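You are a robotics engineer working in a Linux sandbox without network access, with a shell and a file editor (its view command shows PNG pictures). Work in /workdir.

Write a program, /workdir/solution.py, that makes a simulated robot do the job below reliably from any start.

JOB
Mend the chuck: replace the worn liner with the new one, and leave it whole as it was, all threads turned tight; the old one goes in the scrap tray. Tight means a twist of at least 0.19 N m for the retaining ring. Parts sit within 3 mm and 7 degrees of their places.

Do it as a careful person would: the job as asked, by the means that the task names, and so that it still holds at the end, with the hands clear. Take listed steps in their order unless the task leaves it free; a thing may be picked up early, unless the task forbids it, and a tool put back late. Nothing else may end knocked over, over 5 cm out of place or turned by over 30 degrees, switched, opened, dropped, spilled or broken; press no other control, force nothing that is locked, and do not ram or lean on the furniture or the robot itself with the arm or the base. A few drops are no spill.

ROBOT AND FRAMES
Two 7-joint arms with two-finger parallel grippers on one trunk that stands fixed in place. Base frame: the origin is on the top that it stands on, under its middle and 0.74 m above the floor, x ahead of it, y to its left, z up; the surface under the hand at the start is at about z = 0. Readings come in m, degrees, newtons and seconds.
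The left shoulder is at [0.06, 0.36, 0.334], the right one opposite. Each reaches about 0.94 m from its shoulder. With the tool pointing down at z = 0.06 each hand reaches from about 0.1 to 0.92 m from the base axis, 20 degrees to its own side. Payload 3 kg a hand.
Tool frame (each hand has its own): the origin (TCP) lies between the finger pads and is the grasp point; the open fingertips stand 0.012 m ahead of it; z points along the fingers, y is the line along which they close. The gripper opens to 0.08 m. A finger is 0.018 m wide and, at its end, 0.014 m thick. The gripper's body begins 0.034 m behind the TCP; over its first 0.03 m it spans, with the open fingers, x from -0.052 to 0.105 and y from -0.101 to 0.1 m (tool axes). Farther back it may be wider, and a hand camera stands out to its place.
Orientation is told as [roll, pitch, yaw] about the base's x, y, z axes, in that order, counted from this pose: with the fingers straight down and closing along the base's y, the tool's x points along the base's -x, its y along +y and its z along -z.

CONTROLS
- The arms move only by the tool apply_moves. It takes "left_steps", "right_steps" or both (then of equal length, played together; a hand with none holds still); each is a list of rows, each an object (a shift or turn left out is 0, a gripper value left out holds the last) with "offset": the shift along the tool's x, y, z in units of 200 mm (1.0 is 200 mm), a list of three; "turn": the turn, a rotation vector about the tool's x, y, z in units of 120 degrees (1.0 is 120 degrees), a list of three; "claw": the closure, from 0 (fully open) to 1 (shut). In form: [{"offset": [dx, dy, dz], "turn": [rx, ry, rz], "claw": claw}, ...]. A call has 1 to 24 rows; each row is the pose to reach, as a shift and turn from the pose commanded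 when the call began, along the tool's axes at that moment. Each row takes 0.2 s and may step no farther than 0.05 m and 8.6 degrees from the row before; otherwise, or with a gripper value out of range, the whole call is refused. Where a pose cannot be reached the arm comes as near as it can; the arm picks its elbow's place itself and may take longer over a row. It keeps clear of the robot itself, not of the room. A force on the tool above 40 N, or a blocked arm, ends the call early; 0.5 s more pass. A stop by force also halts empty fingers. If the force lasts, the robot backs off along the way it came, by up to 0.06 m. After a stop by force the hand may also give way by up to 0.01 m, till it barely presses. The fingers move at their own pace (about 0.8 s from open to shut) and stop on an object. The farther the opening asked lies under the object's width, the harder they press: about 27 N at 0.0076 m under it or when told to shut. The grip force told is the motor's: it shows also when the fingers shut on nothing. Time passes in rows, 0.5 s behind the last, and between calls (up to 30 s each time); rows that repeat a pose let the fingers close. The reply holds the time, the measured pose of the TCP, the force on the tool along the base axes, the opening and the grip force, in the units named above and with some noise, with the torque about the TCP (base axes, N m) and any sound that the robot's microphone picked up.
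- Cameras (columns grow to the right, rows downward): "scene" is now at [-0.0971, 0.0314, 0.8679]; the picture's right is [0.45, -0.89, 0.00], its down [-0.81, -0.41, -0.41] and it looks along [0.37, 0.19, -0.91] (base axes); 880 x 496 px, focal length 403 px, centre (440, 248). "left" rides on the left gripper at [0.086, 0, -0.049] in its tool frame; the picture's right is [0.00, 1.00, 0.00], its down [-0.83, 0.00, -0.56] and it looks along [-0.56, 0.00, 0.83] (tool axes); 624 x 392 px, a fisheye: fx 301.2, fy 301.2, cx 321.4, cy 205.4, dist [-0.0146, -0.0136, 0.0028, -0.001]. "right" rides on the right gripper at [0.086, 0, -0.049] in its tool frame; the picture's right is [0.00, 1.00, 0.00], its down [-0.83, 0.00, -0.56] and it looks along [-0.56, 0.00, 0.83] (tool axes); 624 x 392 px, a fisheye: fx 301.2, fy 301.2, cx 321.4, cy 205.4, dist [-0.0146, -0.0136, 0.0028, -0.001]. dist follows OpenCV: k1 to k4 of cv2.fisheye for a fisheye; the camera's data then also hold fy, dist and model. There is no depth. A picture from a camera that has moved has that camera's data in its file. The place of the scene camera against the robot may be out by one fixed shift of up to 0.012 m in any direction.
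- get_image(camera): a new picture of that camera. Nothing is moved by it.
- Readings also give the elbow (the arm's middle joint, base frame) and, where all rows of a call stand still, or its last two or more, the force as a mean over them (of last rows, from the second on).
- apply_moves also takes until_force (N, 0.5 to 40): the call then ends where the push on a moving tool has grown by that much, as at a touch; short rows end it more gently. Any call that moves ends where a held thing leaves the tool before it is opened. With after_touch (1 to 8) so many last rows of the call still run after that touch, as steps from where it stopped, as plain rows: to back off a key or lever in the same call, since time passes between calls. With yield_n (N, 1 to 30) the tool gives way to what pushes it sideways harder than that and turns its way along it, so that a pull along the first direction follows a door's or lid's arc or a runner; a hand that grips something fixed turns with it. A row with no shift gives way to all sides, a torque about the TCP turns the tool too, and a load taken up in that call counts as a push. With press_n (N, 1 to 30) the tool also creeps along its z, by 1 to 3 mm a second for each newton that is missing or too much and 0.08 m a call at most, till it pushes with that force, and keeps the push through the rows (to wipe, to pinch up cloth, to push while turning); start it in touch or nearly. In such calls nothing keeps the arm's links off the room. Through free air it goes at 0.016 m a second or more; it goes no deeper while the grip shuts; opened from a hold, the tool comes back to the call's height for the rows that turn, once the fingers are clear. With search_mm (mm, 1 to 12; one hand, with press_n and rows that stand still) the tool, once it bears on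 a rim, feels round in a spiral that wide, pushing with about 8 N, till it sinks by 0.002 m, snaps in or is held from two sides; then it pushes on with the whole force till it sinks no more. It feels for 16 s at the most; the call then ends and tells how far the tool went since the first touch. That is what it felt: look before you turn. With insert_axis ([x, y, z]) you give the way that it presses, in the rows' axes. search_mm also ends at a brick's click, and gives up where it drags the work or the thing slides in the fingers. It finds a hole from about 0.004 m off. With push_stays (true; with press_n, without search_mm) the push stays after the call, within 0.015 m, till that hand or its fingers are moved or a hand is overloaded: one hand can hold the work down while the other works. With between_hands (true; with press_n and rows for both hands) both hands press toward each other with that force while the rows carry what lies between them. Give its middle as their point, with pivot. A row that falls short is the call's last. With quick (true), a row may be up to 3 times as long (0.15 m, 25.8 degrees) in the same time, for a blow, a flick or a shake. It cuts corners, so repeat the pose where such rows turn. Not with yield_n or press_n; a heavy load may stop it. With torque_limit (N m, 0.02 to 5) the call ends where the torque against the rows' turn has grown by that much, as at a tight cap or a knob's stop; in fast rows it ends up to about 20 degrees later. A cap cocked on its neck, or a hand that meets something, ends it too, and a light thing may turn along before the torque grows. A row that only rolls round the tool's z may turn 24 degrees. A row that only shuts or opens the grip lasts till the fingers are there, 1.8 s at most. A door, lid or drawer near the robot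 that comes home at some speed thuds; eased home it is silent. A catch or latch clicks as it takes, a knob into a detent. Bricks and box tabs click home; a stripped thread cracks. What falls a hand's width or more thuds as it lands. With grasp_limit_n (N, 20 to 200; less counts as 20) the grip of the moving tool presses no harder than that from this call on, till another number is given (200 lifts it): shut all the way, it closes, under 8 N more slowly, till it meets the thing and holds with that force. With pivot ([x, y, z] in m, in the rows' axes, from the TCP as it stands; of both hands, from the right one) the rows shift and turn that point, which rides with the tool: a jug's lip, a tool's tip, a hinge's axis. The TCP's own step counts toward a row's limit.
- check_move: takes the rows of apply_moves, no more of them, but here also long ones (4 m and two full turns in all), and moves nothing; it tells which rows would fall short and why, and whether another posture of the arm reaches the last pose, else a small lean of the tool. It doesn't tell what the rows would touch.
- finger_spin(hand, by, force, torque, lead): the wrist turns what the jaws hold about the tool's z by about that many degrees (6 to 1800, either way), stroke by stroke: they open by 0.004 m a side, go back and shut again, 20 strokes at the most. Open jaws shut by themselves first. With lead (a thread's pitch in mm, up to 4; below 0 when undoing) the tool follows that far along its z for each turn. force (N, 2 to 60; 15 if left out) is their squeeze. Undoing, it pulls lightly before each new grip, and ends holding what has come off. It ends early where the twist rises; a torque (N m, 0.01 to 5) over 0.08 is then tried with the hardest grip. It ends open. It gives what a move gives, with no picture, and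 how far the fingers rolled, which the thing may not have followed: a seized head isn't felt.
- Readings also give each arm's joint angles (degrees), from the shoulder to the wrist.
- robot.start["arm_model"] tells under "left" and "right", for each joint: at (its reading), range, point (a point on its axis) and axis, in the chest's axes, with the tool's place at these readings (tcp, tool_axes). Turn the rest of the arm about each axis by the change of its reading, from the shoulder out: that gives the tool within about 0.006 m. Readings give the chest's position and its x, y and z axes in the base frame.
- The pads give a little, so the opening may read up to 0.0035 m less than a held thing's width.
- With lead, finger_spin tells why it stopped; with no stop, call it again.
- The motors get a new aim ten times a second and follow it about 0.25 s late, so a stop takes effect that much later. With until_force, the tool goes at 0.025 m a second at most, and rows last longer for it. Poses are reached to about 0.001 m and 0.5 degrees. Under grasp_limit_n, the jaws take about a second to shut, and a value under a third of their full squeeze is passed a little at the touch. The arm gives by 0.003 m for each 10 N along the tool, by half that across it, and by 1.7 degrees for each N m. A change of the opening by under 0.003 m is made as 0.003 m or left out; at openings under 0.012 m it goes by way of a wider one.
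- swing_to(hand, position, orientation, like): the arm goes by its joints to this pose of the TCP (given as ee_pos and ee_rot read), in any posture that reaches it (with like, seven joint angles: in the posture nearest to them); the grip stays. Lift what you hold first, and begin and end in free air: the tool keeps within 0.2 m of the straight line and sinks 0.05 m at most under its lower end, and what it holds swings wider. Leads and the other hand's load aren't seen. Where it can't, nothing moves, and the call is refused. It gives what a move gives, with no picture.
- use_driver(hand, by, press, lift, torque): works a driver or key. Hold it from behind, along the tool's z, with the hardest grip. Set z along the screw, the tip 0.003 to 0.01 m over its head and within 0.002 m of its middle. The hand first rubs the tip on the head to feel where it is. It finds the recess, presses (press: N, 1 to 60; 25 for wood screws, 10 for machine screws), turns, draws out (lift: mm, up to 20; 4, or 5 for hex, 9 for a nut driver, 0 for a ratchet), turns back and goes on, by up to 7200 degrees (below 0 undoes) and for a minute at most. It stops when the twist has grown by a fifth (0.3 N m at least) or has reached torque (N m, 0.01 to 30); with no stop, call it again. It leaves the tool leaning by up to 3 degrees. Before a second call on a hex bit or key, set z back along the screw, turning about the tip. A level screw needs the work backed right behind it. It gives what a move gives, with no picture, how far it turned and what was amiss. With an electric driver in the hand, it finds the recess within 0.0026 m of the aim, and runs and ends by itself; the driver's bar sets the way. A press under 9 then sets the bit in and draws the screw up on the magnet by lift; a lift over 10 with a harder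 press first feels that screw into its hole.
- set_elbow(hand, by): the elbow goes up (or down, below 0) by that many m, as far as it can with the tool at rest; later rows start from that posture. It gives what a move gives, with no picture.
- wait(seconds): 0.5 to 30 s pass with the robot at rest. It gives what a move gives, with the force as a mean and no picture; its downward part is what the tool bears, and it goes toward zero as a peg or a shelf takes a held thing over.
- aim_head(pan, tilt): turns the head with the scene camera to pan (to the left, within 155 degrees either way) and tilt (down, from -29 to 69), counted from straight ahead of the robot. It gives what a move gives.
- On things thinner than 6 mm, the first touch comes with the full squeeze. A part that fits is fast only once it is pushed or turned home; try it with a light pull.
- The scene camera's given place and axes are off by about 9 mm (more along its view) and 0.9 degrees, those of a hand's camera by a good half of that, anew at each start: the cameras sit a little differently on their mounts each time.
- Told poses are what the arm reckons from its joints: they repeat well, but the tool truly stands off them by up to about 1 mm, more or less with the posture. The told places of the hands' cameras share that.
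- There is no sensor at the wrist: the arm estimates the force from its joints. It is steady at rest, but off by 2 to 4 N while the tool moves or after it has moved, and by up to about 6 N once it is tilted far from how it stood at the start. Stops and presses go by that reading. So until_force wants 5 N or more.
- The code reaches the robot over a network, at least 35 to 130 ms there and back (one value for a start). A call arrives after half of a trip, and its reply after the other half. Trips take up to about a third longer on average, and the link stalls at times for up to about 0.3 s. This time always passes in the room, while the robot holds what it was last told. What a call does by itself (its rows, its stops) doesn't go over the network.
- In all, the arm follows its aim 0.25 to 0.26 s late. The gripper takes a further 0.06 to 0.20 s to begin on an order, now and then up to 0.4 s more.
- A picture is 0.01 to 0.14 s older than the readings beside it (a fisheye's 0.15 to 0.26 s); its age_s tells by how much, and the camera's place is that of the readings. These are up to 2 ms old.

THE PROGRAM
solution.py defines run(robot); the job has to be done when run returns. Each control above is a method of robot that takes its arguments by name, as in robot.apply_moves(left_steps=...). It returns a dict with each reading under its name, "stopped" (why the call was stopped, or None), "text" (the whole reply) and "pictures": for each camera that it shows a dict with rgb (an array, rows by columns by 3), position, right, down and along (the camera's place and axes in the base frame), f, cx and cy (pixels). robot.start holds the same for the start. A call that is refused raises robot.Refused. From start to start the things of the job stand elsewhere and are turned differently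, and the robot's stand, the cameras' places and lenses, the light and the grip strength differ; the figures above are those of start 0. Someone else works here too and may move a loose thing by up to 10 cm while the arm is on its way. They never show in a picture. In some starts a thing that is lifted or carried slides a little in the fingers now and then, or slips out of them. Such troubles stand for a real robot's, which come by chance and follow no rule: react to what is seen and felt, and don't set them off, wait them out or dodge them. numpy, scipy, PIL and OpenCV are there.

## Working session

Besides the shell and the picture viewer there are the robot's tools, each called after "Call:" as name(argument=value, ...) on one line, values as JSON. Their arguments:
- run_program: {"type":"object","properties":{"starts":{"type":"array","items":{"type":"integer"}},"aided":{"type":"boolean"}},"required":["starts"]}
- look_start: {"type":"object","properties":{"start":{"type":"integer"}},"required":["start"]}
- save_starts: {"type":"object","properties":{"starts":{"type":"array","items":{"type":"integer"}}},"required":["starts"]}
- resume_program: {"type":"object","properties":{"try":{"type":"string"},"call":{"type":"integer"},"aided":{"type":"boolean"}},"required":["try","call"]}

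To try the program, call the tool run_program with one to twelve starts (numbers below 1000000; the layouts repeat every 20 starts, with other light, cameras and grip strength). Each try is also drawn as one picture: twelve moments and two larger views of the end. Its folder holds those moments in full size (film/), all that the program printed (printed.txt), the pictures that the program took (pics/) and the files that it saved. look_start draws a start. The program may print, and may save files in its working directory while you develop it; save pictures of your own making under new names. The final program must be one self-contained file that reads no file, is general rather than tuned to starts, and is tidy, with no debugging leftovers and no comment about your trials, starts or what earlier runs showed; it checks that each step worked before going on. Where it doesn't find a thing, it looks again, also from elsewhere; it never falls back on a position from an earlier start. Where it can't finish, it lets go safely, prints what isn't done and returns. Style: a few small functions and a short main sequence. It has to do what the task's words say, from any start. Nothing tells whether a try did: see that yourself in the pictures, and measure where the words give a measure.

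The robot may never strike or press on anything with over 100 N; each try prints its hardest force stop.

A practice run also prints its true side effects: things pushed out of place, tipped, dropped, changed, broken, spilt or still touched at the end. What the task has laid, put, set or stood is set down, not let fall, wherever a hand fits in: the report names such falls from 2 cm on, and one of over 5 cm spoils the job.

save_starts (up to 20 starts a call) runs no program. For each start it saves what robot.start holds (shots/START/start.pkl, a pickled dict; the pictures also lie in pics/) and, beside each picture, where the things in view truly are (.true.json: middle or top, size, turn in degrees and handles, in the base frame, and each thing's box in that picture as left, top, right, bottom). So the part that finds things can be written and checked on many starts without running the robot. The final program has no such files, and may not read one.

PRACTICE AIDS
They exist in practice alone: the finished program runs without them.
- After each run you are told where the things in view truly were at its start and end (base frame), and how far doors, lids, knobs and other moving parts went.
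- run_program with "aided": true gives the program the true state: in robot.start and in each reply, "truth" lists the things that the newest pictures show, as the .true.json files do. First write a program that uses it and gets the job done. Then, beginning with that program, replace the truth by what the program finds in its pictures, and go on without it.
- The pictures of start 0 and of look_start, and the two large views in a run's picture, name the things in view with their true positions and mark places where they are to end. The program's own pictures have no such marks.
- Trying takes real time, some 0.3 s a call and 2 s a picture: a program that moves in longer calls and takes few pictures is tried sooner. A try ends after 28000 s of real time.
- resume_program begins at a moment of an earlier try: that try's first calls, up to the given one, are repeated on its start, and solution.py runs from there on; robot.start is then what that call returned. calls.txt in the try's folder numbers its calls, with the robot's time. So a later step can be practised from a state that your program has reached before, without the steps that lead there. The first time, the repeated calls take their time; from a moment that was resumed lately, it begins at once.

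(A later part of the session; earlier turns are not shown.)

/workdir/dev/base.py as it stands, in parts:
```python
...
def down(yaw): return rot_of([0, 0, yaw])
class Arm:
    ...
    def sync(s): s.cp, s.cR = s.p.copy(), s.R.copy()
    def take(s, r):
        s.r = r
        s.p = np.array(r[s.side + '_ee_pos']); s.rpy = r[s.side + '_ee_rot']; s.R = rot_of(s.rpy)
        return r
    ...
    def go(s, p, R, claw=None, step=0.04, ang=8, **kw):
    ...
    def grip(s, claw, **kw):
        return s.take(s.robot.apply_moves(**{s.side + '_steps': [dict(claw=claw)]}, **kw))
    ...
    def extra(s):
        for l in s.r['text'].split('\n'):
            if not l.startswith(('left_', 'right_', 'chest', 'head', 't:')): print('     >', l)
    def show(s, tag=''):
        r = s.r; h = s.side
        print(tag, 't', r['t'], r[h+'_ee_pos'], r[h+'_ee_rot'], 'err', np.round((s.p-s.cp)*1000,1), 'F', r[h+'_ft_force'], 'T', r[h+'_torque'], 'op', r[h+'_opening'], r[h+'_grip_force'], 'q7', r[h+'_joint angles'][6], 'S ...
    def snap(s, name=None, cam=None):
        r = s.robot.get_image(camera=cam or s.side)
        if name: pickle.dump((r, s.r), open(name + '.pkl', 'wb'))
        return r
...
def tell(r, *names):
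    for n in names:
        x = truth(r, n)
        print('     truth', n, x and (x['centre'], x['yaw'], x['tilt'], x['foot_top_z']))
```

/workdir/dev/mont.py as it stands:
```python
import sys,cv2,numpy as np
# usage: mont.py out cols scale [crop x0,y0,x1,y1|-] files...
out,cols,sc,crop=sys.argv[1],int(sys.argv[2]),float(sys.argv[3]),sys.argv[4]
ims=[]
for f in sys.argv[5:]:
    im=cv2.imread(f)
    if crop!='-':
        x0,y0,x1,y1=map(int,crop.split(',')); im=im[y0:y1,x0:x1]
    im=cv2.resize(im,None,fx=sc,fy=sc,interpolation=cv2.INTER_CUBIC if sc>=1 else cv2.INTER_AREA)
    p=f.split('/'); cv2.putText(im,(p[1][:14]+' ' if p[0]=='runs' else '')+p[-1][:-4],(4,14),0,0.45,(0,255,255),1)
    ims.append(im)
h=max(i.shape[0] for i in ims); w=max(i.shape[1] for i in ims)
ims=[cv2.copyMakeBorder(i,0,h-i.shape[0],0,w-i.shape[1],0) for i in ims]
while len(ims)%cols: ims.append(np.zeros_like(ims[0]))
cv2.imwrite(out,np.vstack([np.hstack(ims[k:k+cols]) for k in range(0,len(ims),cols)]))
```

View /workdir/view/a.png

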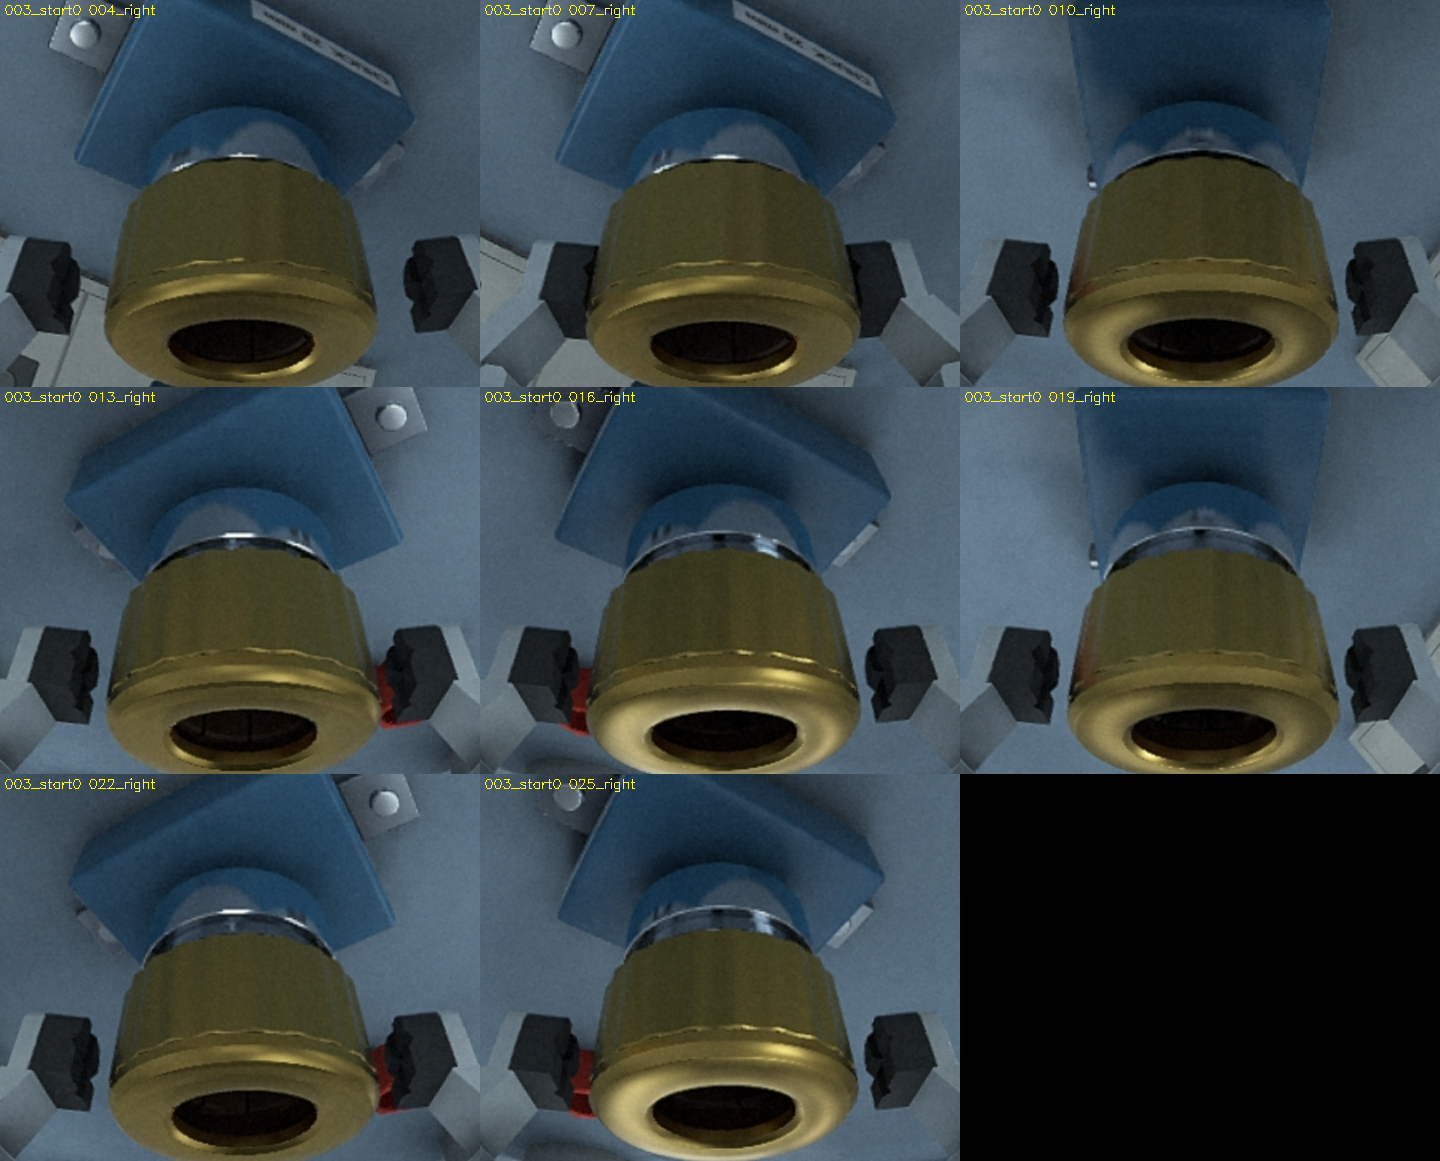

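```bash
cd /workdir; cat > dev/e3.py <<'EOF'
def run(robot):
    a = Arm(robot, 'right')
    c = np.array([0.33, 0.06, 0])
    a.go([c[0], c[1], 0.085], down(-149)); a.show()
    a.go([c[0], c[1], 0.085], down(90), ang=20); a.show()
    a.go([c[0], c[1], 0.085], down(0), ang=20); a.show()
    a.grip(1.0); a.show()
    a.go([c[0], c[1], 0.095], down(0), step=0.002, until_force=10); a.show('pull'); a.extra()
    tell(a.snap('a'), 'retaining ring', 'worn liner')
    if a.r['stopped']: return
    a.go([c[0], c[1], 0.125], down(0), step=0.005, until_force=10); a.show('pull'); a.extra()
    tell(a.snap('b'), 'retaining ring', 'worn liner')
    a.go([0.3, -0.12, 0.125], down(0)); a.show()
    tell(a.snap('c'), 'retaining ring', 'worn liner')
    a.go([0.3, -0.12, 0.03], down(0)); a.show()
    a.go([0.3, -0.12, 0.0], down(0), step=0.003, until_force=6); a.show('touch'); a.extra()
    a.grip(0.0); a.show()
    tell(a.snap('d'), 'retaining ring')
    a.go([0.3, -0.12, 0.06], down(0)); a.show()
    tell(a.snap('e'), 'retaining ring')
    a.go([0.3, -0.12, 0.15], down(0)); a.show()
    a.go([c[0], c[1], 0.15], down(0)); a.show()
    tell(a.snap('f'), 'worn liner')
    a.go([c[0], c[1], 0.11], down(0)); a.show()
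    tell(a.snap('g'), 'worn liner')
    a.go([c[0], c[1], 0.11], down(30)); a.show()
    tell(a.snap('h'), 'worn liner')
    a.go([c[0], c[1], 0.11], down(90)); a.show()
    tell(a.snap('i'), 'worn liner')
EOF
cat dev/base.py dev/e3.py > solution.py
```

```text
(no output)
```

Call:
resume_program(try="runs/003_start0", call=17, aided=true)

```text
start 0: the program ran to its end; ended at 173 s after 25 calls; force stops 0; side effects: none; picture: runs/004_start0/film.png
truly, at the start (base frame, m): new liner middle [0.175, 0.049, 0.013], turned 94.0 degrees; retaining ring middle [0.33, 0.06, 0.077], turned -90.0 degrees; worn liner middle [0.33, 0.06, 0.073], turned -90.0 degrees; scrap tray top [0.304, 0.319, 0.004], turned -53.0 degrees; leaflet middle [0.555, 0.04, 0.133], turned -97.0 degrees; waiting bin middle [0.64, 0.61, 0.038], turned -87.0 degrees; scrap tray middle [0.304, 0.319, 0.014], turned -53.0 degrees
truly, at the end (base frame, m): new liner middle [0.175, 0.049, 0.013], turned 94.0 degrees; retaining ring middle [0.3, -0.12, 0.015], turned -93.0 degrees; worn liner middle [0.33, 0.06, 0.073], turned -90.0 degrees; scrap tray top [0.304, 0.319, 0.004], turned -53.0 degrees; leaflet middle [0.555, 0.04, 0.133], turned -97.0 degrees; scrap tray middle [0.304, 0.319, 0.014], turned -53.0 degrees; waiting bin middle [0.64, 0.61, 0.038], turned -87.0 degrees
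 -310.0]
     truth retaining ring ([0.33, 0.06, 0.123], -93.0, 0, [0.108, 0.137])
     truth worn liner ([0.33, 0.06, 0.073], -90.0, 0, [0.06, 0.086])
 t 159.8 [0.3, -0.1197, 0.1259] [-0.2, 0.0, -0.1] err [0.  0.3 0.9] F [-0.7, 0.4, -0.7] T [-0.07, -0.12, 0.09] op 0.0558 26.9 q7 42.6  
     truth retaining ring ([0.3, -0.12, 0.123], -93.0, 0, [0.108, 0.137])
     truth worn liner ([0.33, 0.06, 0.073], -90.0, 0, [0.06, 0.086])
 t 161.0 [0.3, -0.1203, 0.0306] [-0.1, 0.0, -0.1] err [ 0.  -0.3  0.6] F [-0.7, 1.0, 0.1] T [-0.16, -0.29, 0.13] op 0.0558 26.7 q7 55.2  
touch t 163.0 [0.3003, -0.1203, 0.0174] [-0.1, 0.0, -0.1] err [0. 0. 0.] F [-0.5, -0.9, -1.4] T [0.05, -0.11, 0.1] op 0.0558 27.4 q7 55.7 STOP stopped in row 7 (right hand): the force on the tool changed by as much as was asked; the commanded pose now lies on the row's line, as far along as the tool got
     > right joints allow a turn about the tool's z of: [120.0, -310.0]
     > stopped in row 7 (right hand): the force on the tool changed by as much as was asked; the commanded pose now lies on the row's line, as far along as the tool got
 t 164.2 [0.3004, -0.1202, 0.0174] [-0.1, 0.0, -0.1] err [0.1 0.1 0. ] F [-0.6, -0.9, 0.7] T [0.05, -0.12, 0.1] op 0.0798 0.1 q7 55.7  
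     truth retaining ring ([0.3, -0.12, 0.015], -93.0, 0, [0.0, 0.029])
 t 165.3 [0.2999, -0.1202, 0.0601] [-0.1, 0.0, -0.1] err [-0.1 -0.2  0.1] F [-1.4, 0.6, 0.3] T [-0.02, -0.19, -0.07] op 0.0798 0.1 q7 51.6  
     truth retaining ring ([0.3, -0.12, 0.015], -93.0, 0, [0.0, 0.029])
 t 166.7 [0.2992, -0.1197, 0.1497] [-0.1, 0.0, 0.3] err [-0.8  0.3 -0.3] F [-1.1, 0.7, 0.9] T [-0.13, -0.27, -0.05] op 0.0798 0.1 q7 39.7  
 t 168.3 [0.3291, 0.0607, 0.1503] [-0.3, 0.1, 0.3] err [-0.9  0.7  0.3] F [-0.2, 0.1, 1.5] T [-0.08, -0.11, 0.12] op 0.0798 0.1 q7 61.8  
     truth worn liner ([0.33, 0.06, 0.073], -90.0, 0, [0.06, 0.086])
 t 169.2 [0.3291, 0.0604, 0.11] [-0.1, 0.0, 0.4] err [-0.9  0.4  0. ] F [-1.7, 0.5, 0.4] T [0.01, -0.28, 0.1] op 0.0798 0.1 q7 64.8  
     truth worn liner ([0.33, 0.06, 0.073], -90.0, 0, [0.06, 0.086])
 t 171.0 [0.3295, 0.0604, 0.1099] [-0.1, 0.0, 30.3] err [-0.5  0.4 -0.1] F [-1.0, 0.0, 1.0] T [-0.08, -0.21, 0.11] op 0.0798 0.0 q7 37.0  
     truth worn liner ([0.33, 0.06, 0.073], -90.0, 0, [0.06, 0.086])
 t 173.3 [0.3292, 0.0608, 0.11] [0.3, -0.1, 90.3] err [-0.8  0.8  0. ] F [-1.4, -0.9, 2.1] T [0.1, -0.24, 0.01] op 0.0798 0.0 q7 -18.8  
     truth worn liner ([0.33, 0.06, 0.073], -90.0, 0, [0.06, 0.086])
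```

```bash
cd /workdir; head -12 runs/004_start0/printed.txt; P=runs/004_start0/pics; ls $P/*.png;  python3 dev/mont.py view/a.png 3 1.6 170,130,470,392 $(ls $P/*_right.png | tail -9)
```

```text
 t 149.1 [0.33, 0.0601, 0.0856] [0.1, -0.4, -149.1] err [0.  0.1 0.6] F [-1.2, -0.6, 0.9] T [0.0, -0.2, 0.13] op 0.07 0.0 q7 -123.9  
 t 151.1 [0.3295, 0.0601, 0.0855] [-0.1, 0.1, 89.5] err [-0.5  0.1  0.5] F [-0.6, -0.1, 1.9] T [-0.01, -0.27, 0.04] op 0.07 0.0 q7 -16.2  
 t 152.7 [0.3295, 0.0598, 0.0854] [-0.3, 0.0, -0.4] err [-0.5 -0.2  0.4] F [-1.1, 0.1, 1.4] T [-0.04, -0.19, 0.07] op 0.07 0.0 q7 64.2  
 t 154.4 [0.3298, 0.0603, 0.0855] [-0.1, 0.0, -0.1] err [-0.2  0.3  0.5] F [-0.6, 0.1, 0.7] T [0.04, -0.23, -0.02] op 0.0558 27.1 q7 63.8  
pull t 156.0 [0.3301, 0.06, 0.0958] [-0.1, 0.0, -0.2] err [0.1 0.  0.8] F [-0.1, 1.2, -1.6] T [-0.18, -0.11, -0.08] op 0.0558 26.9 q7 63.3  
     > right joints allow a turn about the tool's z of: [100.0, -310.0]
     truth retaining ring ([0.33, 0.06, 0.093], -93.0, 0, [0.078, 0.107])
     truth worn liner ([0.33, 0.06, 0.073], -90.0, 0, [0.06, 0.086])
pull t 157.9 [0.3301, 0.0595, 0.1255] [-0.1, 0.0, -0.2] err [ 0.1 -0.5  0.5] F [-1.7, -0.2, -1.6] T [0.01, -0.25, 0.0] op 0.0558 27.0 q7 61.7  
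     > right joints allow a turn about the tool's z of: [60.0, -310.0]
     truth retaining ring ([0.33, 0.06, 0.123], -93.0, 0, [0.108, 0.137])
     truth worn liner ([0.33, 0.06, 0.073], -90.0, 0, [0.06, 0.086])
runs/004_start0/pics/031_right.png
runs/004_start0/pics/034_right.png
runs/004_start0/pics/036_right.png
runs/004_start0/pics/040_right.png
runs/004_start0/pics/042_right.png
runs/004_start0/pics/046_right.png
runs/004_start0/pics/048_right.png
runs/004_start0/pics/050_right.png
runs/004_start0/pics/052_right.png
```

View /workdir/view/a.png

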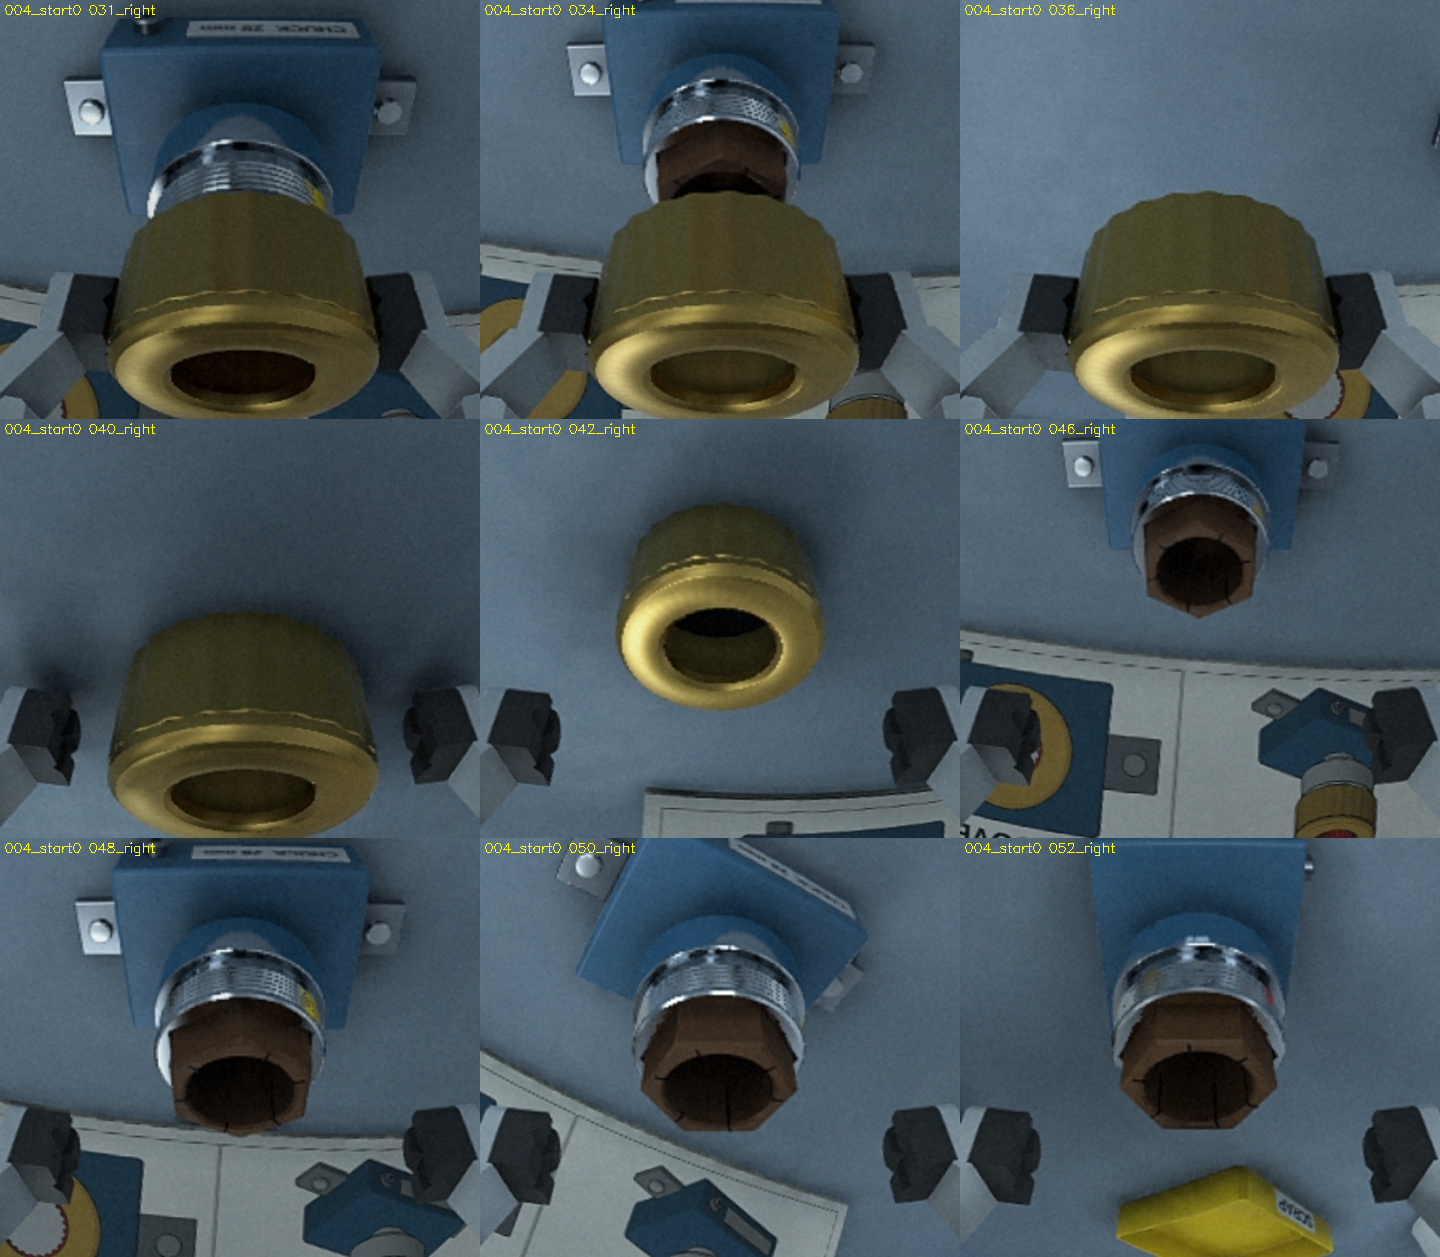

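```bash
cd /workdir; cat > dev/e4.py <<'EOF'
def run(robot):
    a = Arm(robot, 'right')
    c = np.array([0.33, 0.06, 0])
    a.go([c[0], c[1], 0.11], down(0), claw=1-0.038/0.08); a.show()
    a.go([c[0], c[1], 0.08], down(0), step=0.002, until_force=6); a.show('rim')
    tell(a.snap('a'), 'worn liner')
    z = a.p[2] + 0.002
    a.go([c[0], c[1], z], down(0)); a.show()
    a.grip(1.0); a.show('grip')
    tell(a.snap('b'), 'worn liner')
    a.go([c[0], c[1], z+0.03], down(0), step=0.003, until_force=20); a.show('pull')
    tell(a.snap('c'), 'worn liner')
    a.go([0.304, 0.319, z+0.03], down(0)); a.show()
    tell(a.snap('d'), 'worn liner')
    a.go([0.304, 0.319, 0.045], down(0)); a.show()
    a.go([0.304, 0.319, 0.0], down(0), step=0.003, until_force=6); a.show('touch')
    a.grip(0.3); a.show()
    tell(a.snap('e'), 'worn liner')
    a.go([0.304, 0.319, 0.14], down(0)); a.show()
    a.go([c[0], c[1], 0.14], down(0)); a.show()
    a.snap('f')
    a.go([c[0], c[1], 0.10], down(0)); a.show()
    a.snap('g')
    a.go([c[0], c[1], 0.14], down(0)); a.show()
    n = [0.175, 0.049]
    a.go([n[0], n[1], 0.14], down(64), claw=0); a.show()
    a.go([n[0], n[1], 0.029], down(64)); a.show()
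    a.snap('h')
    a.grip(1.0); a.show('grip')
    tell(a.snap('i'), 'new liner')
    a.go([n[0], n[1], 0.125], down(64)); a.show()
    tell(a.snap('j'), 'new liner')
    a.go([c[0], c[1], 0.125], down(0)); a.show()
    tell(a.snap('k'), 'new liner')
    a.go([c[0], c[1], 0.108], down(0)); a.show()
    tell(a.snap('l'), 'new liner')
    a.go([c[0], c[1], 0.085], down(0), step=0.002, until_force=6); a.show('touch')
    tell(a.snap('m'), 'new liner')
EOF
cat dev/base.py dev/e4.py > solution.py
```

```text
(no output)
```

Call:
resume_program(try="runs/004_start0", call=38, aided=true)

```text
start 0: the program ran to its end; ended at 208 s after 34 calls; force stops 0; side effects: cc liner is still touched; cc worn was dropped, not set down; picture: runs/005_start0/film.png
truly, at the start (base frame, m): new liner middle [0.175, 0.049, 0.013], turned 94.0 degrees; retaining ring middle [0.33, 0.06, 0.077], turned -90.0 degrees; worn liner middle [0.33, 0.06, 0.073], turned -90.0 degrees; scrap tray top [0.304, 0.319, 0.004], turned -53.0 degrees; leaflet middle [0.555, 0.04, 0.133], turned -97.0 degrees; waiting bin middle [0.64, 0.61, 0.038], turned -87.0 degrees; scrap tray middle [0.304, 0.319, 0.014], turned -53.0 degrees
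truly, at the end (base frame, m): new liner middle [0.33, 0.06, 0.073], turned 30.0 degrees; retaining ring middle [0.3, -0.12, 0.015], turned -93.0 degrees; worn liner middle [0.302, 0.318, 0.017], turned -87.0 degrees; scrap tray top [0.303, 0.318, 0.004], turned -53.0 degrees; leaflet middle [0.555, 0.04, 0.133], turned -97.0 degrees; scrap tray middle [0.303, 0.318, 0.014], turned -53.0 degrees; waiting bin middle [0.64, 0.61, 0.038], turned -87.0 degrees
0.1, -0.3, 0.1] err [0. 0. 0.] F [-0.7, 0.3, 4.9] T [-0.03, -0.19, 0.08] op 0.0 20.0 q7 79.2 STOP stopped in row 3 (right hand): the force on the tool changed by as much as was asked; the commanded pose now lies on the row's line, as far along as the tool got
 t 189.9 [0.304, 0.3187, 0.0375] [0.1, 0.0, 0.1] err [-0.6 -0.8 -1. ] F [0.0, 0.7, 1.9] T [-0.19, 0.01, 0.01] op 0.0556 0.8 q7 79.0  
     truth worn liner ([0.303, 0.304, 0.024], -87.0, 44, [0.003, 0.045])
 t 191.2 [0.3043, 0.3181, 0.139] [0.0, 0.3, 0.0] err [ 0.3 -0.9 -1. ] F [-0.9, -1.3, 0.5] T [0.06, -0.16, -0.02] op 0.0556 0.1 q7 77.7  
 t 193.3 [0.3294, 0.059, 0.1392] [0.2, 0.3, 0.0] err [-0.6 -1.  -0.8] F [-0.8, 1.4, 0.6] T [-0.24, -0.17, 0.06] op 0.0556 0.1 q7 61.4  
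 t 194.2 [0.3291, 0.0595, 0.0999] [0.1, 0.3, 0.1] err [-0.9 -0.5 -0.1] F [-2.0, 0.5, 2.1] T [-0.1, -0.28, 0.08] op 0.0556 0.0 q7 64.3  
 t 195.2 [0.3294, 0.0594, 0.139] [0.1, 0.3, 0.0] err [-0.6 -0.6 -1. ] F [-1.2, -0.1, -0.1] T [-0.05, -0.15, -0.05] op 0.0556 0.0 q7 61.6  
 t 197.5 [0.1743, 0.0479, 0.1399] [0.2, 0.0, 64.2] err [-0.7 -1.1 -0.1] F [-0.1, -0.1, 1.1] T [-0.05, -0.02, -0.02] op 0.0796 0.2 q7 10.1  
 t 198.7 [0.1739, 0.0488, 0.0288] [0.3, 0.2, 63.9] err [-1.1 -0.2 -0.2] F [-0.6, 0.0, 1.1] T [0.03, -0.18, 0.13] op 0.0796 0.0 q7 32.1  
grip t 200.2 [0.1737, 0.0484, 0.0296] [0.3, 0.1, 64.0] err [-1.3 -0.6  0.6] F [-0.7, -0.4, 2.7] T [-0.12, -0.15, 0.19] op 0.0233 27.6 q7 32.1  
     truth new liner ([0.174, 0.05, 0.013], 94.0, 0, [0.0, 0.026])
 t 201.5 [0.1743, 0.0483, 0.1245] [0.3, 0.1, 63.9] err [-0.7 -0.7 -0.5] F [-1.1, -0.7, 0.7] T [0.0, -0.32, -0.04] op 0.0232 26.5 q7 13.6  
     truth new liner ([0.175, 0.05, 0.108], 94.0, 0, [0.095, 0.121])
 t 203.9 [0.3297, 0.0594, 0.124] [-0.2, -0.1, -0.1] err [-0.3 -0.6 -1. ] F [-1.3, -0.1, 0.9] T [-0.11, -0.3, 0.01] op 0.0232 27.3 q7 63.9  
     truth new liner ([0.331, 0.059, 0.108], 30.0, 1, [0.094, 0.121])
 t 204.8 [0.3291, 0.059, 0.1074] [-0.2, -0.1, 0.0] err [-0.9 -1.  -0.6] F [-0.4, 0.6, 1.0] T [-0.12, -0.24, 0.07] op 0.0232 26.6 q7 65.2  
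     truth new liner ([0.33, 0.059, 0.091], 30.0, 1, [0.078, 0.104])
touch t 207.8 [0.3291, 0.0594, 0.0896] [-0.1, 0.0, 0.0] err [0. 0. 0.] F [-0.2, -0.3, 2.5] T [0.06, -0.04, 0.05] op 0.0232 27.1 q7 66.5 STOP stopped in row 12 (right hand): the force on the tool changed by as much as was asked; the commanded pose now lies on the row's line, as far along as the tool got
     truth new liner ([0.33, 0.06, 0.073], 30.0, 1, [0.06, 0.086])
```

```bash
cd /workdir; head -16 runs/005_start0/printed.txt | cut -c1-330; P=runs/005_start0/pics;  python3 dev/mont.py view/a.png 4 1.3 170,130,470,392 $(ls $P/*_right.png | tail -13)
```

```text
 t 170.8 [0.3297, 0.0602, 0.11] [-0.1, 0.0, -0.2] err [-0.3  0.2  0. ] F [-1.9, -0.4, 1.3] T [-0.05, -0.26, 0.18] op 0.0382 0.1 q7 65.2  
rim t 174.4 [0.3294, 0.0606, 0.0862] [-0.1, 0.1, -0.2] err [0. 0. 0.] F [-1.9, -0.4, 2.7] T [0.02, -0.27, 0.13] op 0.0382 0.0 q7 67.1 STOP stopped in row 15 (right hand): the force on the tool changed by as much as was asked; the commanded pose now lies on the row's line, as far along as the tool got
     truth worn liner ([0.33, 0.06, 0.073], -90.0, 0, [0.06, 0.086])
 t 175.3 [0.33, 0.0599, 0.0883] [-0.1, 0.0, -0.2] err [ 0.  -0.1  0.1] F [-0.9, 1.3, 1.1] T [-0.14, -0.21, -0.02] op 0.0382 0.0 q7 66.9  
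grip t 176.2 [0.33, 0.0601, 0.0885] [0.1, -0.2, 0.1] err [0.  0.1 0.3] F [-0.7, 1.5, 2.4] T [-0.22, -0.05, 0.02] op 0.0232 27.1 q7 66.8  
     truth worn liner ([0.33, 0.06, 0.073], -90.0, 1, [0.06, 0.086])
pull t 178.9 [0.3307, 0.0592, 0.1183] [0.1, -0.2, 0.1] err [ 0.7 -0.8  0.1] F [-0.6, 0.9, -0.2] T [-0.05, -0.14, 0.03] op 0.0232 26.9 q7 64.3  
     truth worn liner ([0.331, 0.06, 0.103], -90.0, 1, [0.09, 0.116])
 t 181.0 [0.304, 0.3181, 0.119] [0.0, -0.3, 0.1] err [ 0.  -0.9  0.8] F [-2.1, -0.6, 2.1] T [-0.11, -0.43, 0.07] op 0.0157 0.0 q7 78.7  
     truth worn liner ([0.303, 0.318, 0.024], -90.0, 0, [0.011, 0.037])
 t 181.8 [0.3041, 0.3186, 0.1101] [0.1, -0.3, 0.1] err [0. 0. 0.] F [-1.5, -0.9, 1.7] T [0.03, -0.29, -0.02] op 0.0 19.7 q7 78.7 STOP stopped in row 1 (right hand): the held thing left the tool; the commanded pose is now the measured one
touch t 188.5 [0.3046, 0.3195, 0.0385] [0.1, -0.3, 0.1] err [0. 0. 0.] F [-0.7, 0.3, 4.9] T [-0.03, -0.19, 0.08] op 0.0 20.0 q7 79.2 STOP stopped in row 3 (right hand): the force on the tool changed by as much as was asked; the commanded pose now lies on the row's line, as far along as the tool got
 t 189.9 [0.304, 0.3187, 0.0375] [0.1, 0.0, 0.1] err [-0.6 -0.8 -1. ] F [0.0, 0.7, 1.9] T [-0.19, 0.01, 0.01] op 0.0556 0.8 q7 79.0  
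     truth worn liner ([0.303, 0.304, 0.024], -87.0, 44, [0.003, 0.045])
 t 191.2 [0.3043, 0.3181, 0.139] [0.0, 0.3, 0.0] err [ 0.3 -0.9 -1. ] F [-0.9, -1.3, 0.5] T [0.06, -0.16, -0.02] op 0.0556 0.1 q7 77.7  
 t 193.3 [0.3294, 0.059, 0.1392] [0.2, 0.3, 0.0] err [-0.6 -1.  -0.8] F [-0.8, 1.4, 0.6] T [-0.24, -0.17, 0.06] op 0.0556 0.1 q7 61.4  
```

View /workdir/view/a.png

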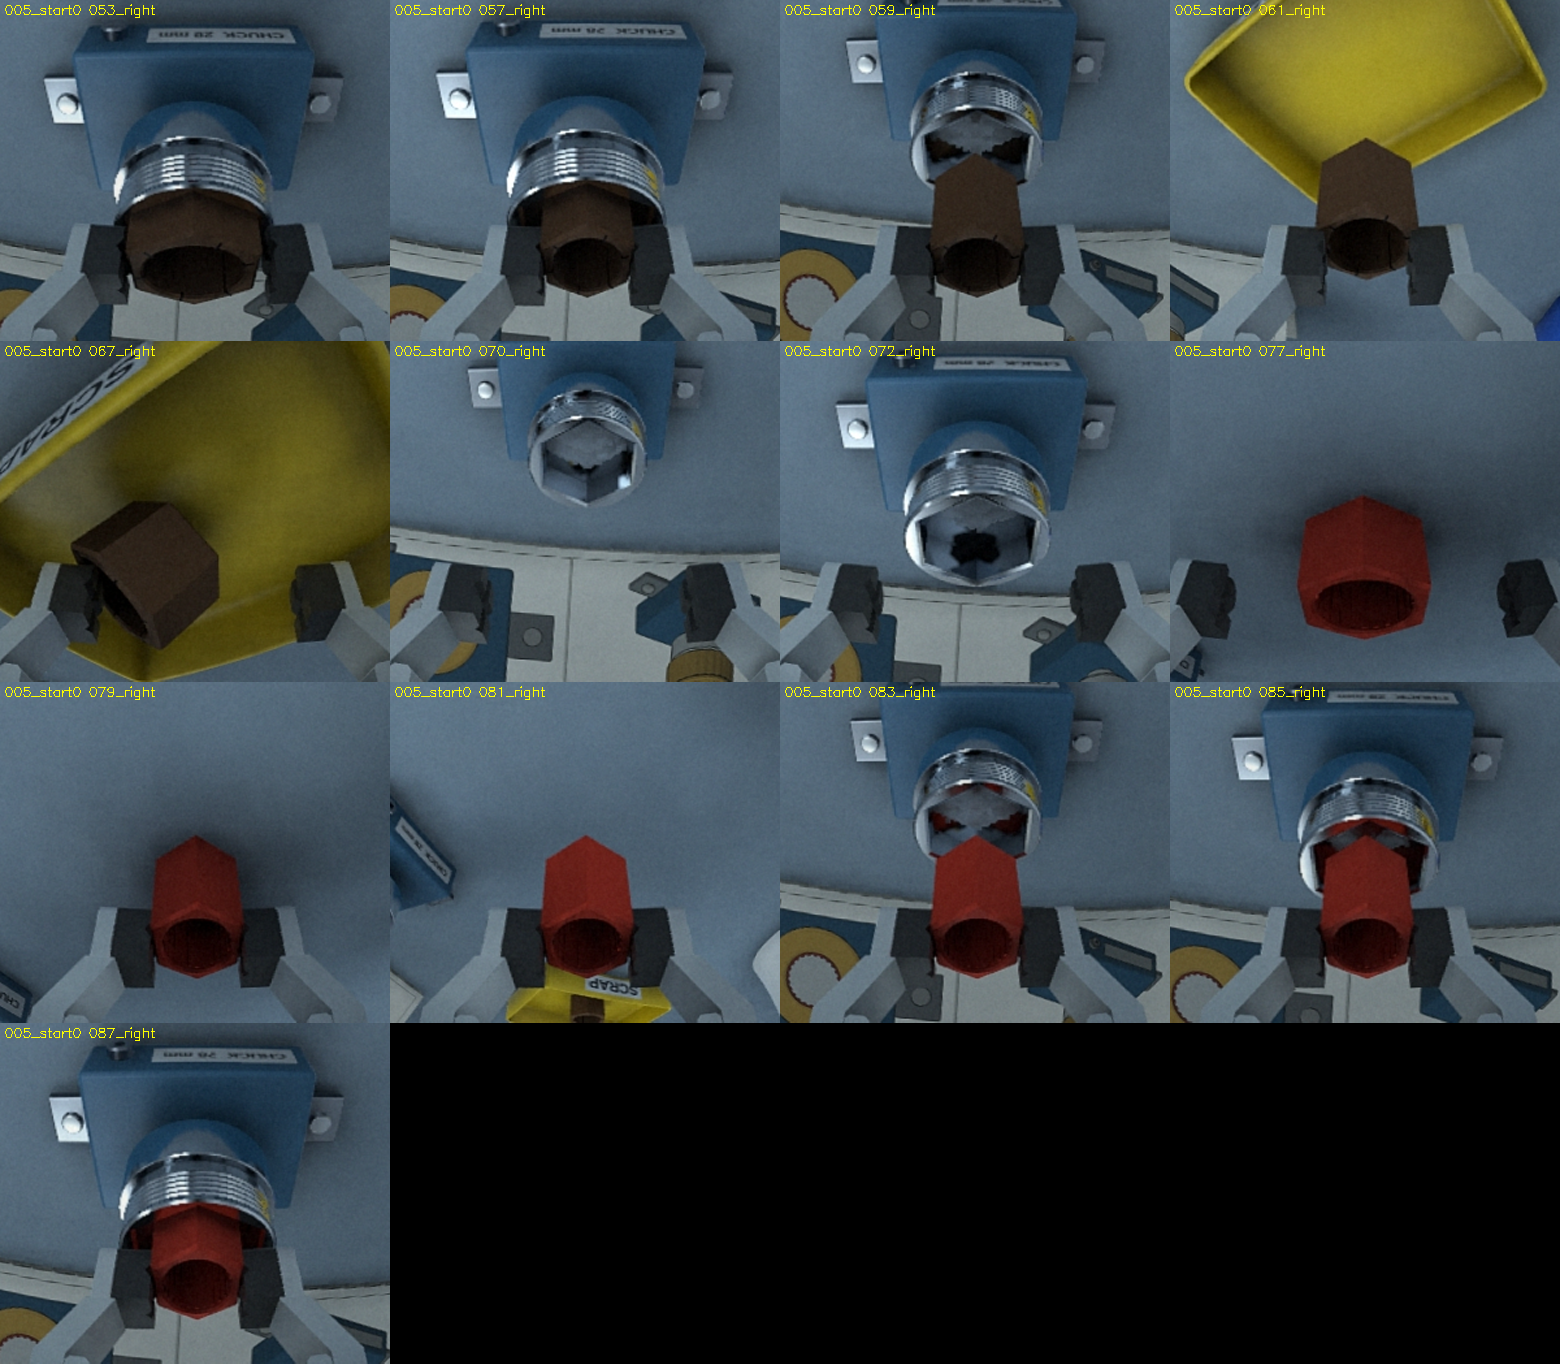

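```bash
cd /workdir; tail -3 runs/005_start0/calls.txt; cat > dev/e5.py <<'EOF'
def turn(a, deg, dz, step=20, **kw):
    n = int(np.ceil(abs(deg) / step))
    rows = [dict(offset=[0, 0, dz * k / n / 0.2], turn=[0, 0, deg * k / n / 120]) for k in range(1, n + 1)]
    r = a.take(a.robot.apply_moves(**{a.side + '_steps': rows}, **kw))
    a.cp = a.cp + a.cR @ np.array([0, 0, dz]); a.cR = a.cR @ Rot.from_euler('z', deg, degrees=True).as_matrix()
    if r['stopped']: a.sync()
    return r
def run(robot):
    a = Arm(robot, 'right')
    c = np.array([0.33, 0.06, 0])
    a.grip(0.4); a.show()
    a.go([c[0], c[1], 0.125], down(0)); a.show()
    tell(a.snap('a'), 'new liner')
    a.go([0.3, -0.12, 0.125], down(0), claw=0); a.show()
    a.go([0.3, -0.12, 0.018], down(0)); a.show()
    a.grip(1.0); a.show()
    a.go([0.3, -0.12, 0.125], down(0)); a.show()
    a.go([c[0], c[1], 0.125], down(0)); a.show()
    a.go([c[0], c[1], 0.125], down(170)); a.show()
    tell(a.snap('b'), 'retaining ring')
    a.go([c[0], c[1], 0.110], down(170)); a.show()
    a.go([c[0], c[1], 0.08], down(170), step=0.002, until_force=6); a.show('touch')
    tell(a.snap('c'), 'retaining ring')
    for k in range(5):
        for j in range(4):
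            turn(a, 45, 0.002 * 45 / 360, step=15, torque_limit=0.3); a.show('turn')
            tell(a.snap(), 'retaining ring')
            if a.r['stopped']: break
        if a.r['stopped']: break
        a.grip(0.1)
        turn(a, -180, 0); a.grip(1.0); a.show('regrip')
EOF
cat dev/base.py dev/e5.py > solution.py
```

```text
70 204.9 s get_image
71 207.8 s apply_moves
72 207.9 s get_image
```

Call:
resume_program(try="runs/005_start0", call=71, aided=true)

```text
start 0: the program ran to its end; ended at 278 s after 68 calls; force stops 0; side effects: cc ring is still touched; picture: runs/006_start0/film.png
truly, at the start (base frame, m): new liner middle [0.175, 0.049, 0.013], turned 94.0 degrees; retaining ring middle [0.33, 0.06, 0.077], turned -90.0 degrees; worn liner middle [0.33, 0.06, 0.073], turned -90.0 degrees; scrap tray top [0.304, 0.319, 0.004], turned -53.0 degrees; leaflet middle [0.555, 0.04, 0.133], turned -97.0 degrees; waiting bin middle [0.64, 0.61, 0.038], turned -87.0 degrees; scrap tray middle [0.304, 0.319, 0.014], turned -53.0 degrees
truly, at the end (base frame, m): new liner middle [0.33, 0.06, 0.073], turned 30.0 degrees; retaining ring middle [0.33, 0.06, 0.078], turned -104.0 degrees; worn liner middle [0.304, 0.319, 0.017], turned -90.0 degrees; scrap tray top [0.304, 0.319, 0.004], turned -53.0 degrees; leaflet middle [0.555, 0.04, 0.133], turned -97.0 degrees; scrap tray middle [0.304, 0.319, 0.014], turned -53.0 degrees; waiting bin middle [0.64, 0.61, 0.038], turned -87.0 degrees
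 op 0.0558 26.8 q7 35.8  
     truth retaining ring ([0.33, 0.06, 0.08], -58.0, 0, [0.065, 0.094])
turn t 250.0 [0.3306, 0.0596, 0.0833] [0.0, 0.0, -10.2] err [-0.2 -0.1  0.5] F [-1.7, -1.1, 1.9] T [-0.07, -0.12, 0.03] op 0.0558 26.9 q7 75.8  
     truth retaining ring ([0.33, 0.06, 0.08], -103.0, 0, [0.065, 0.094])
regrip t 254.9 [0.3296, 0.06, 0.0836] [0.2, 0.0, 169.8] err [-1.2  0.3  0.8] F [-1.3, 1.2, 1.1] T [-0.26, -0.26, 0.1] op 0.0558 26.9 q7 -83.3  
turn t 256.1 [0.3298, 0.0603, 0.0834] [0.2, 0.1, 124.4] err [-1.   0.6  0.9] F [1.2, 0.1, 1.8] T [-0.27, 0.23, -0.03] op 0.0558 26.9 q7 -43.5  
     truth retaining ring ([0.33, 0.06, 0.079], -148.0, 0, [0.065, 0.094])
turn t 257.4 [0.3301, 0.0603, 0.0831] [0.2, 0.0, 79.5] err [-0.7  0.6  0.8] F [-1.2, 2.9, 1.5] T [-0.35, 0.03, -0.05] op 0.0558 27.2 q7 -4.2  
     truth retaining ring ([0.33, 0.06, 0.079], 167.0, 0, [0.065, 0.094])
turn t 258.7 [0.3305, 0.0601, 0.0825] [0.2, 0.0, 34.5] err [-0.3  0.4  0.5] F [-0.9, 0.8, 1.1] T [-0.24, -0.26, 0.05] op 0.0558 26.8 q7 35.6  
     truth retaining ring ([0.33, 0.06, 0.079], 122.0, 0, [0.064, 0.093])
turn t 260.0 [0.3306, 0.0597, 0.0823] [0.1, -0.1, -10.5] err [-0.2  0.   0.5] F [-0.3, -1.6, 0.7] T [-0.16, -0.26, 0.15] op 0.0558 27.2 q7 75.8  
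     truth retaining ring ([0.33, 0.06, 0.079], 77.0, 0, [0.064, 0.093])
regrip t 265.3 [0.3301, 0.0597, 0.0824] [0.1, 0.2, 170.0] err [-0.7  0.   0.6] F [-0.5, 0.8, 1.5] T [-0.08, -0.27, -0.07] op 0.0558 26.8 q7 -83.2  
turn t 266.9 [0.3301, 0.0597, 0.0821] [0.1, 0.2, 124.7] err [-0.7  0.   0.6] F [-1.8, -0.3, 1.6] T [0.02, -0.36, 0.21] op 0.0558 27.8 q7 -43.6  
     truth retaining ring ([0.33, 0.06, 0.078], 31.0, 0, [0.064, 0.093])
turn t 268.2 [0.3298, 0.0596, 0.0818] [0.1, 0.1, 79.8] err [-1.  -0.1  0.5] F [-1.7, 0.2, 0.9] T [-0.1, -0.02, -0.09] op 0.0558 27.4 q7 -4.2  
     truth retaining ring ([0.33, 0.06, 0.078], -13.0, 0, [0.064, 0.093])
turn t 270.2 [0.3298, 0.0597, 0.0816] [0.1, 0.1, 34.9] err [-1.   0.   0.6] F [0.0, 1.4, 1.3] T [-0.16, -0.09, -0.02] op 0.0558 27.3 q7 35.3  
     truth retaining ring ([0.33, 0.06, 0.078], -58.0, 0, [0.063, 0.092])
turn t 271.5 [0.3298, 0.0597, 0.0813] [0.1, 0.1, -10.4] err [-1.   0.   0.5] F [-0.7, 0.4, 1.4] T [-0.01, -0.18, 0.01] op 0.0558 26.6 q7 75.6  
     truth retaining ring ([0.33, 0.06, 0.078], -104.0, 0, [0.063, 0.092])
regrip t 277.5 [0.3293, 0.0598, 0.0815] [0.0, 0.2, 169.9] err [-1.5  0.1  0.7] F [-3.7, -2.4, 3.2] T [0.01, -0.09, 0.08] op 0.0558 27.4 q7 -83.0
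```

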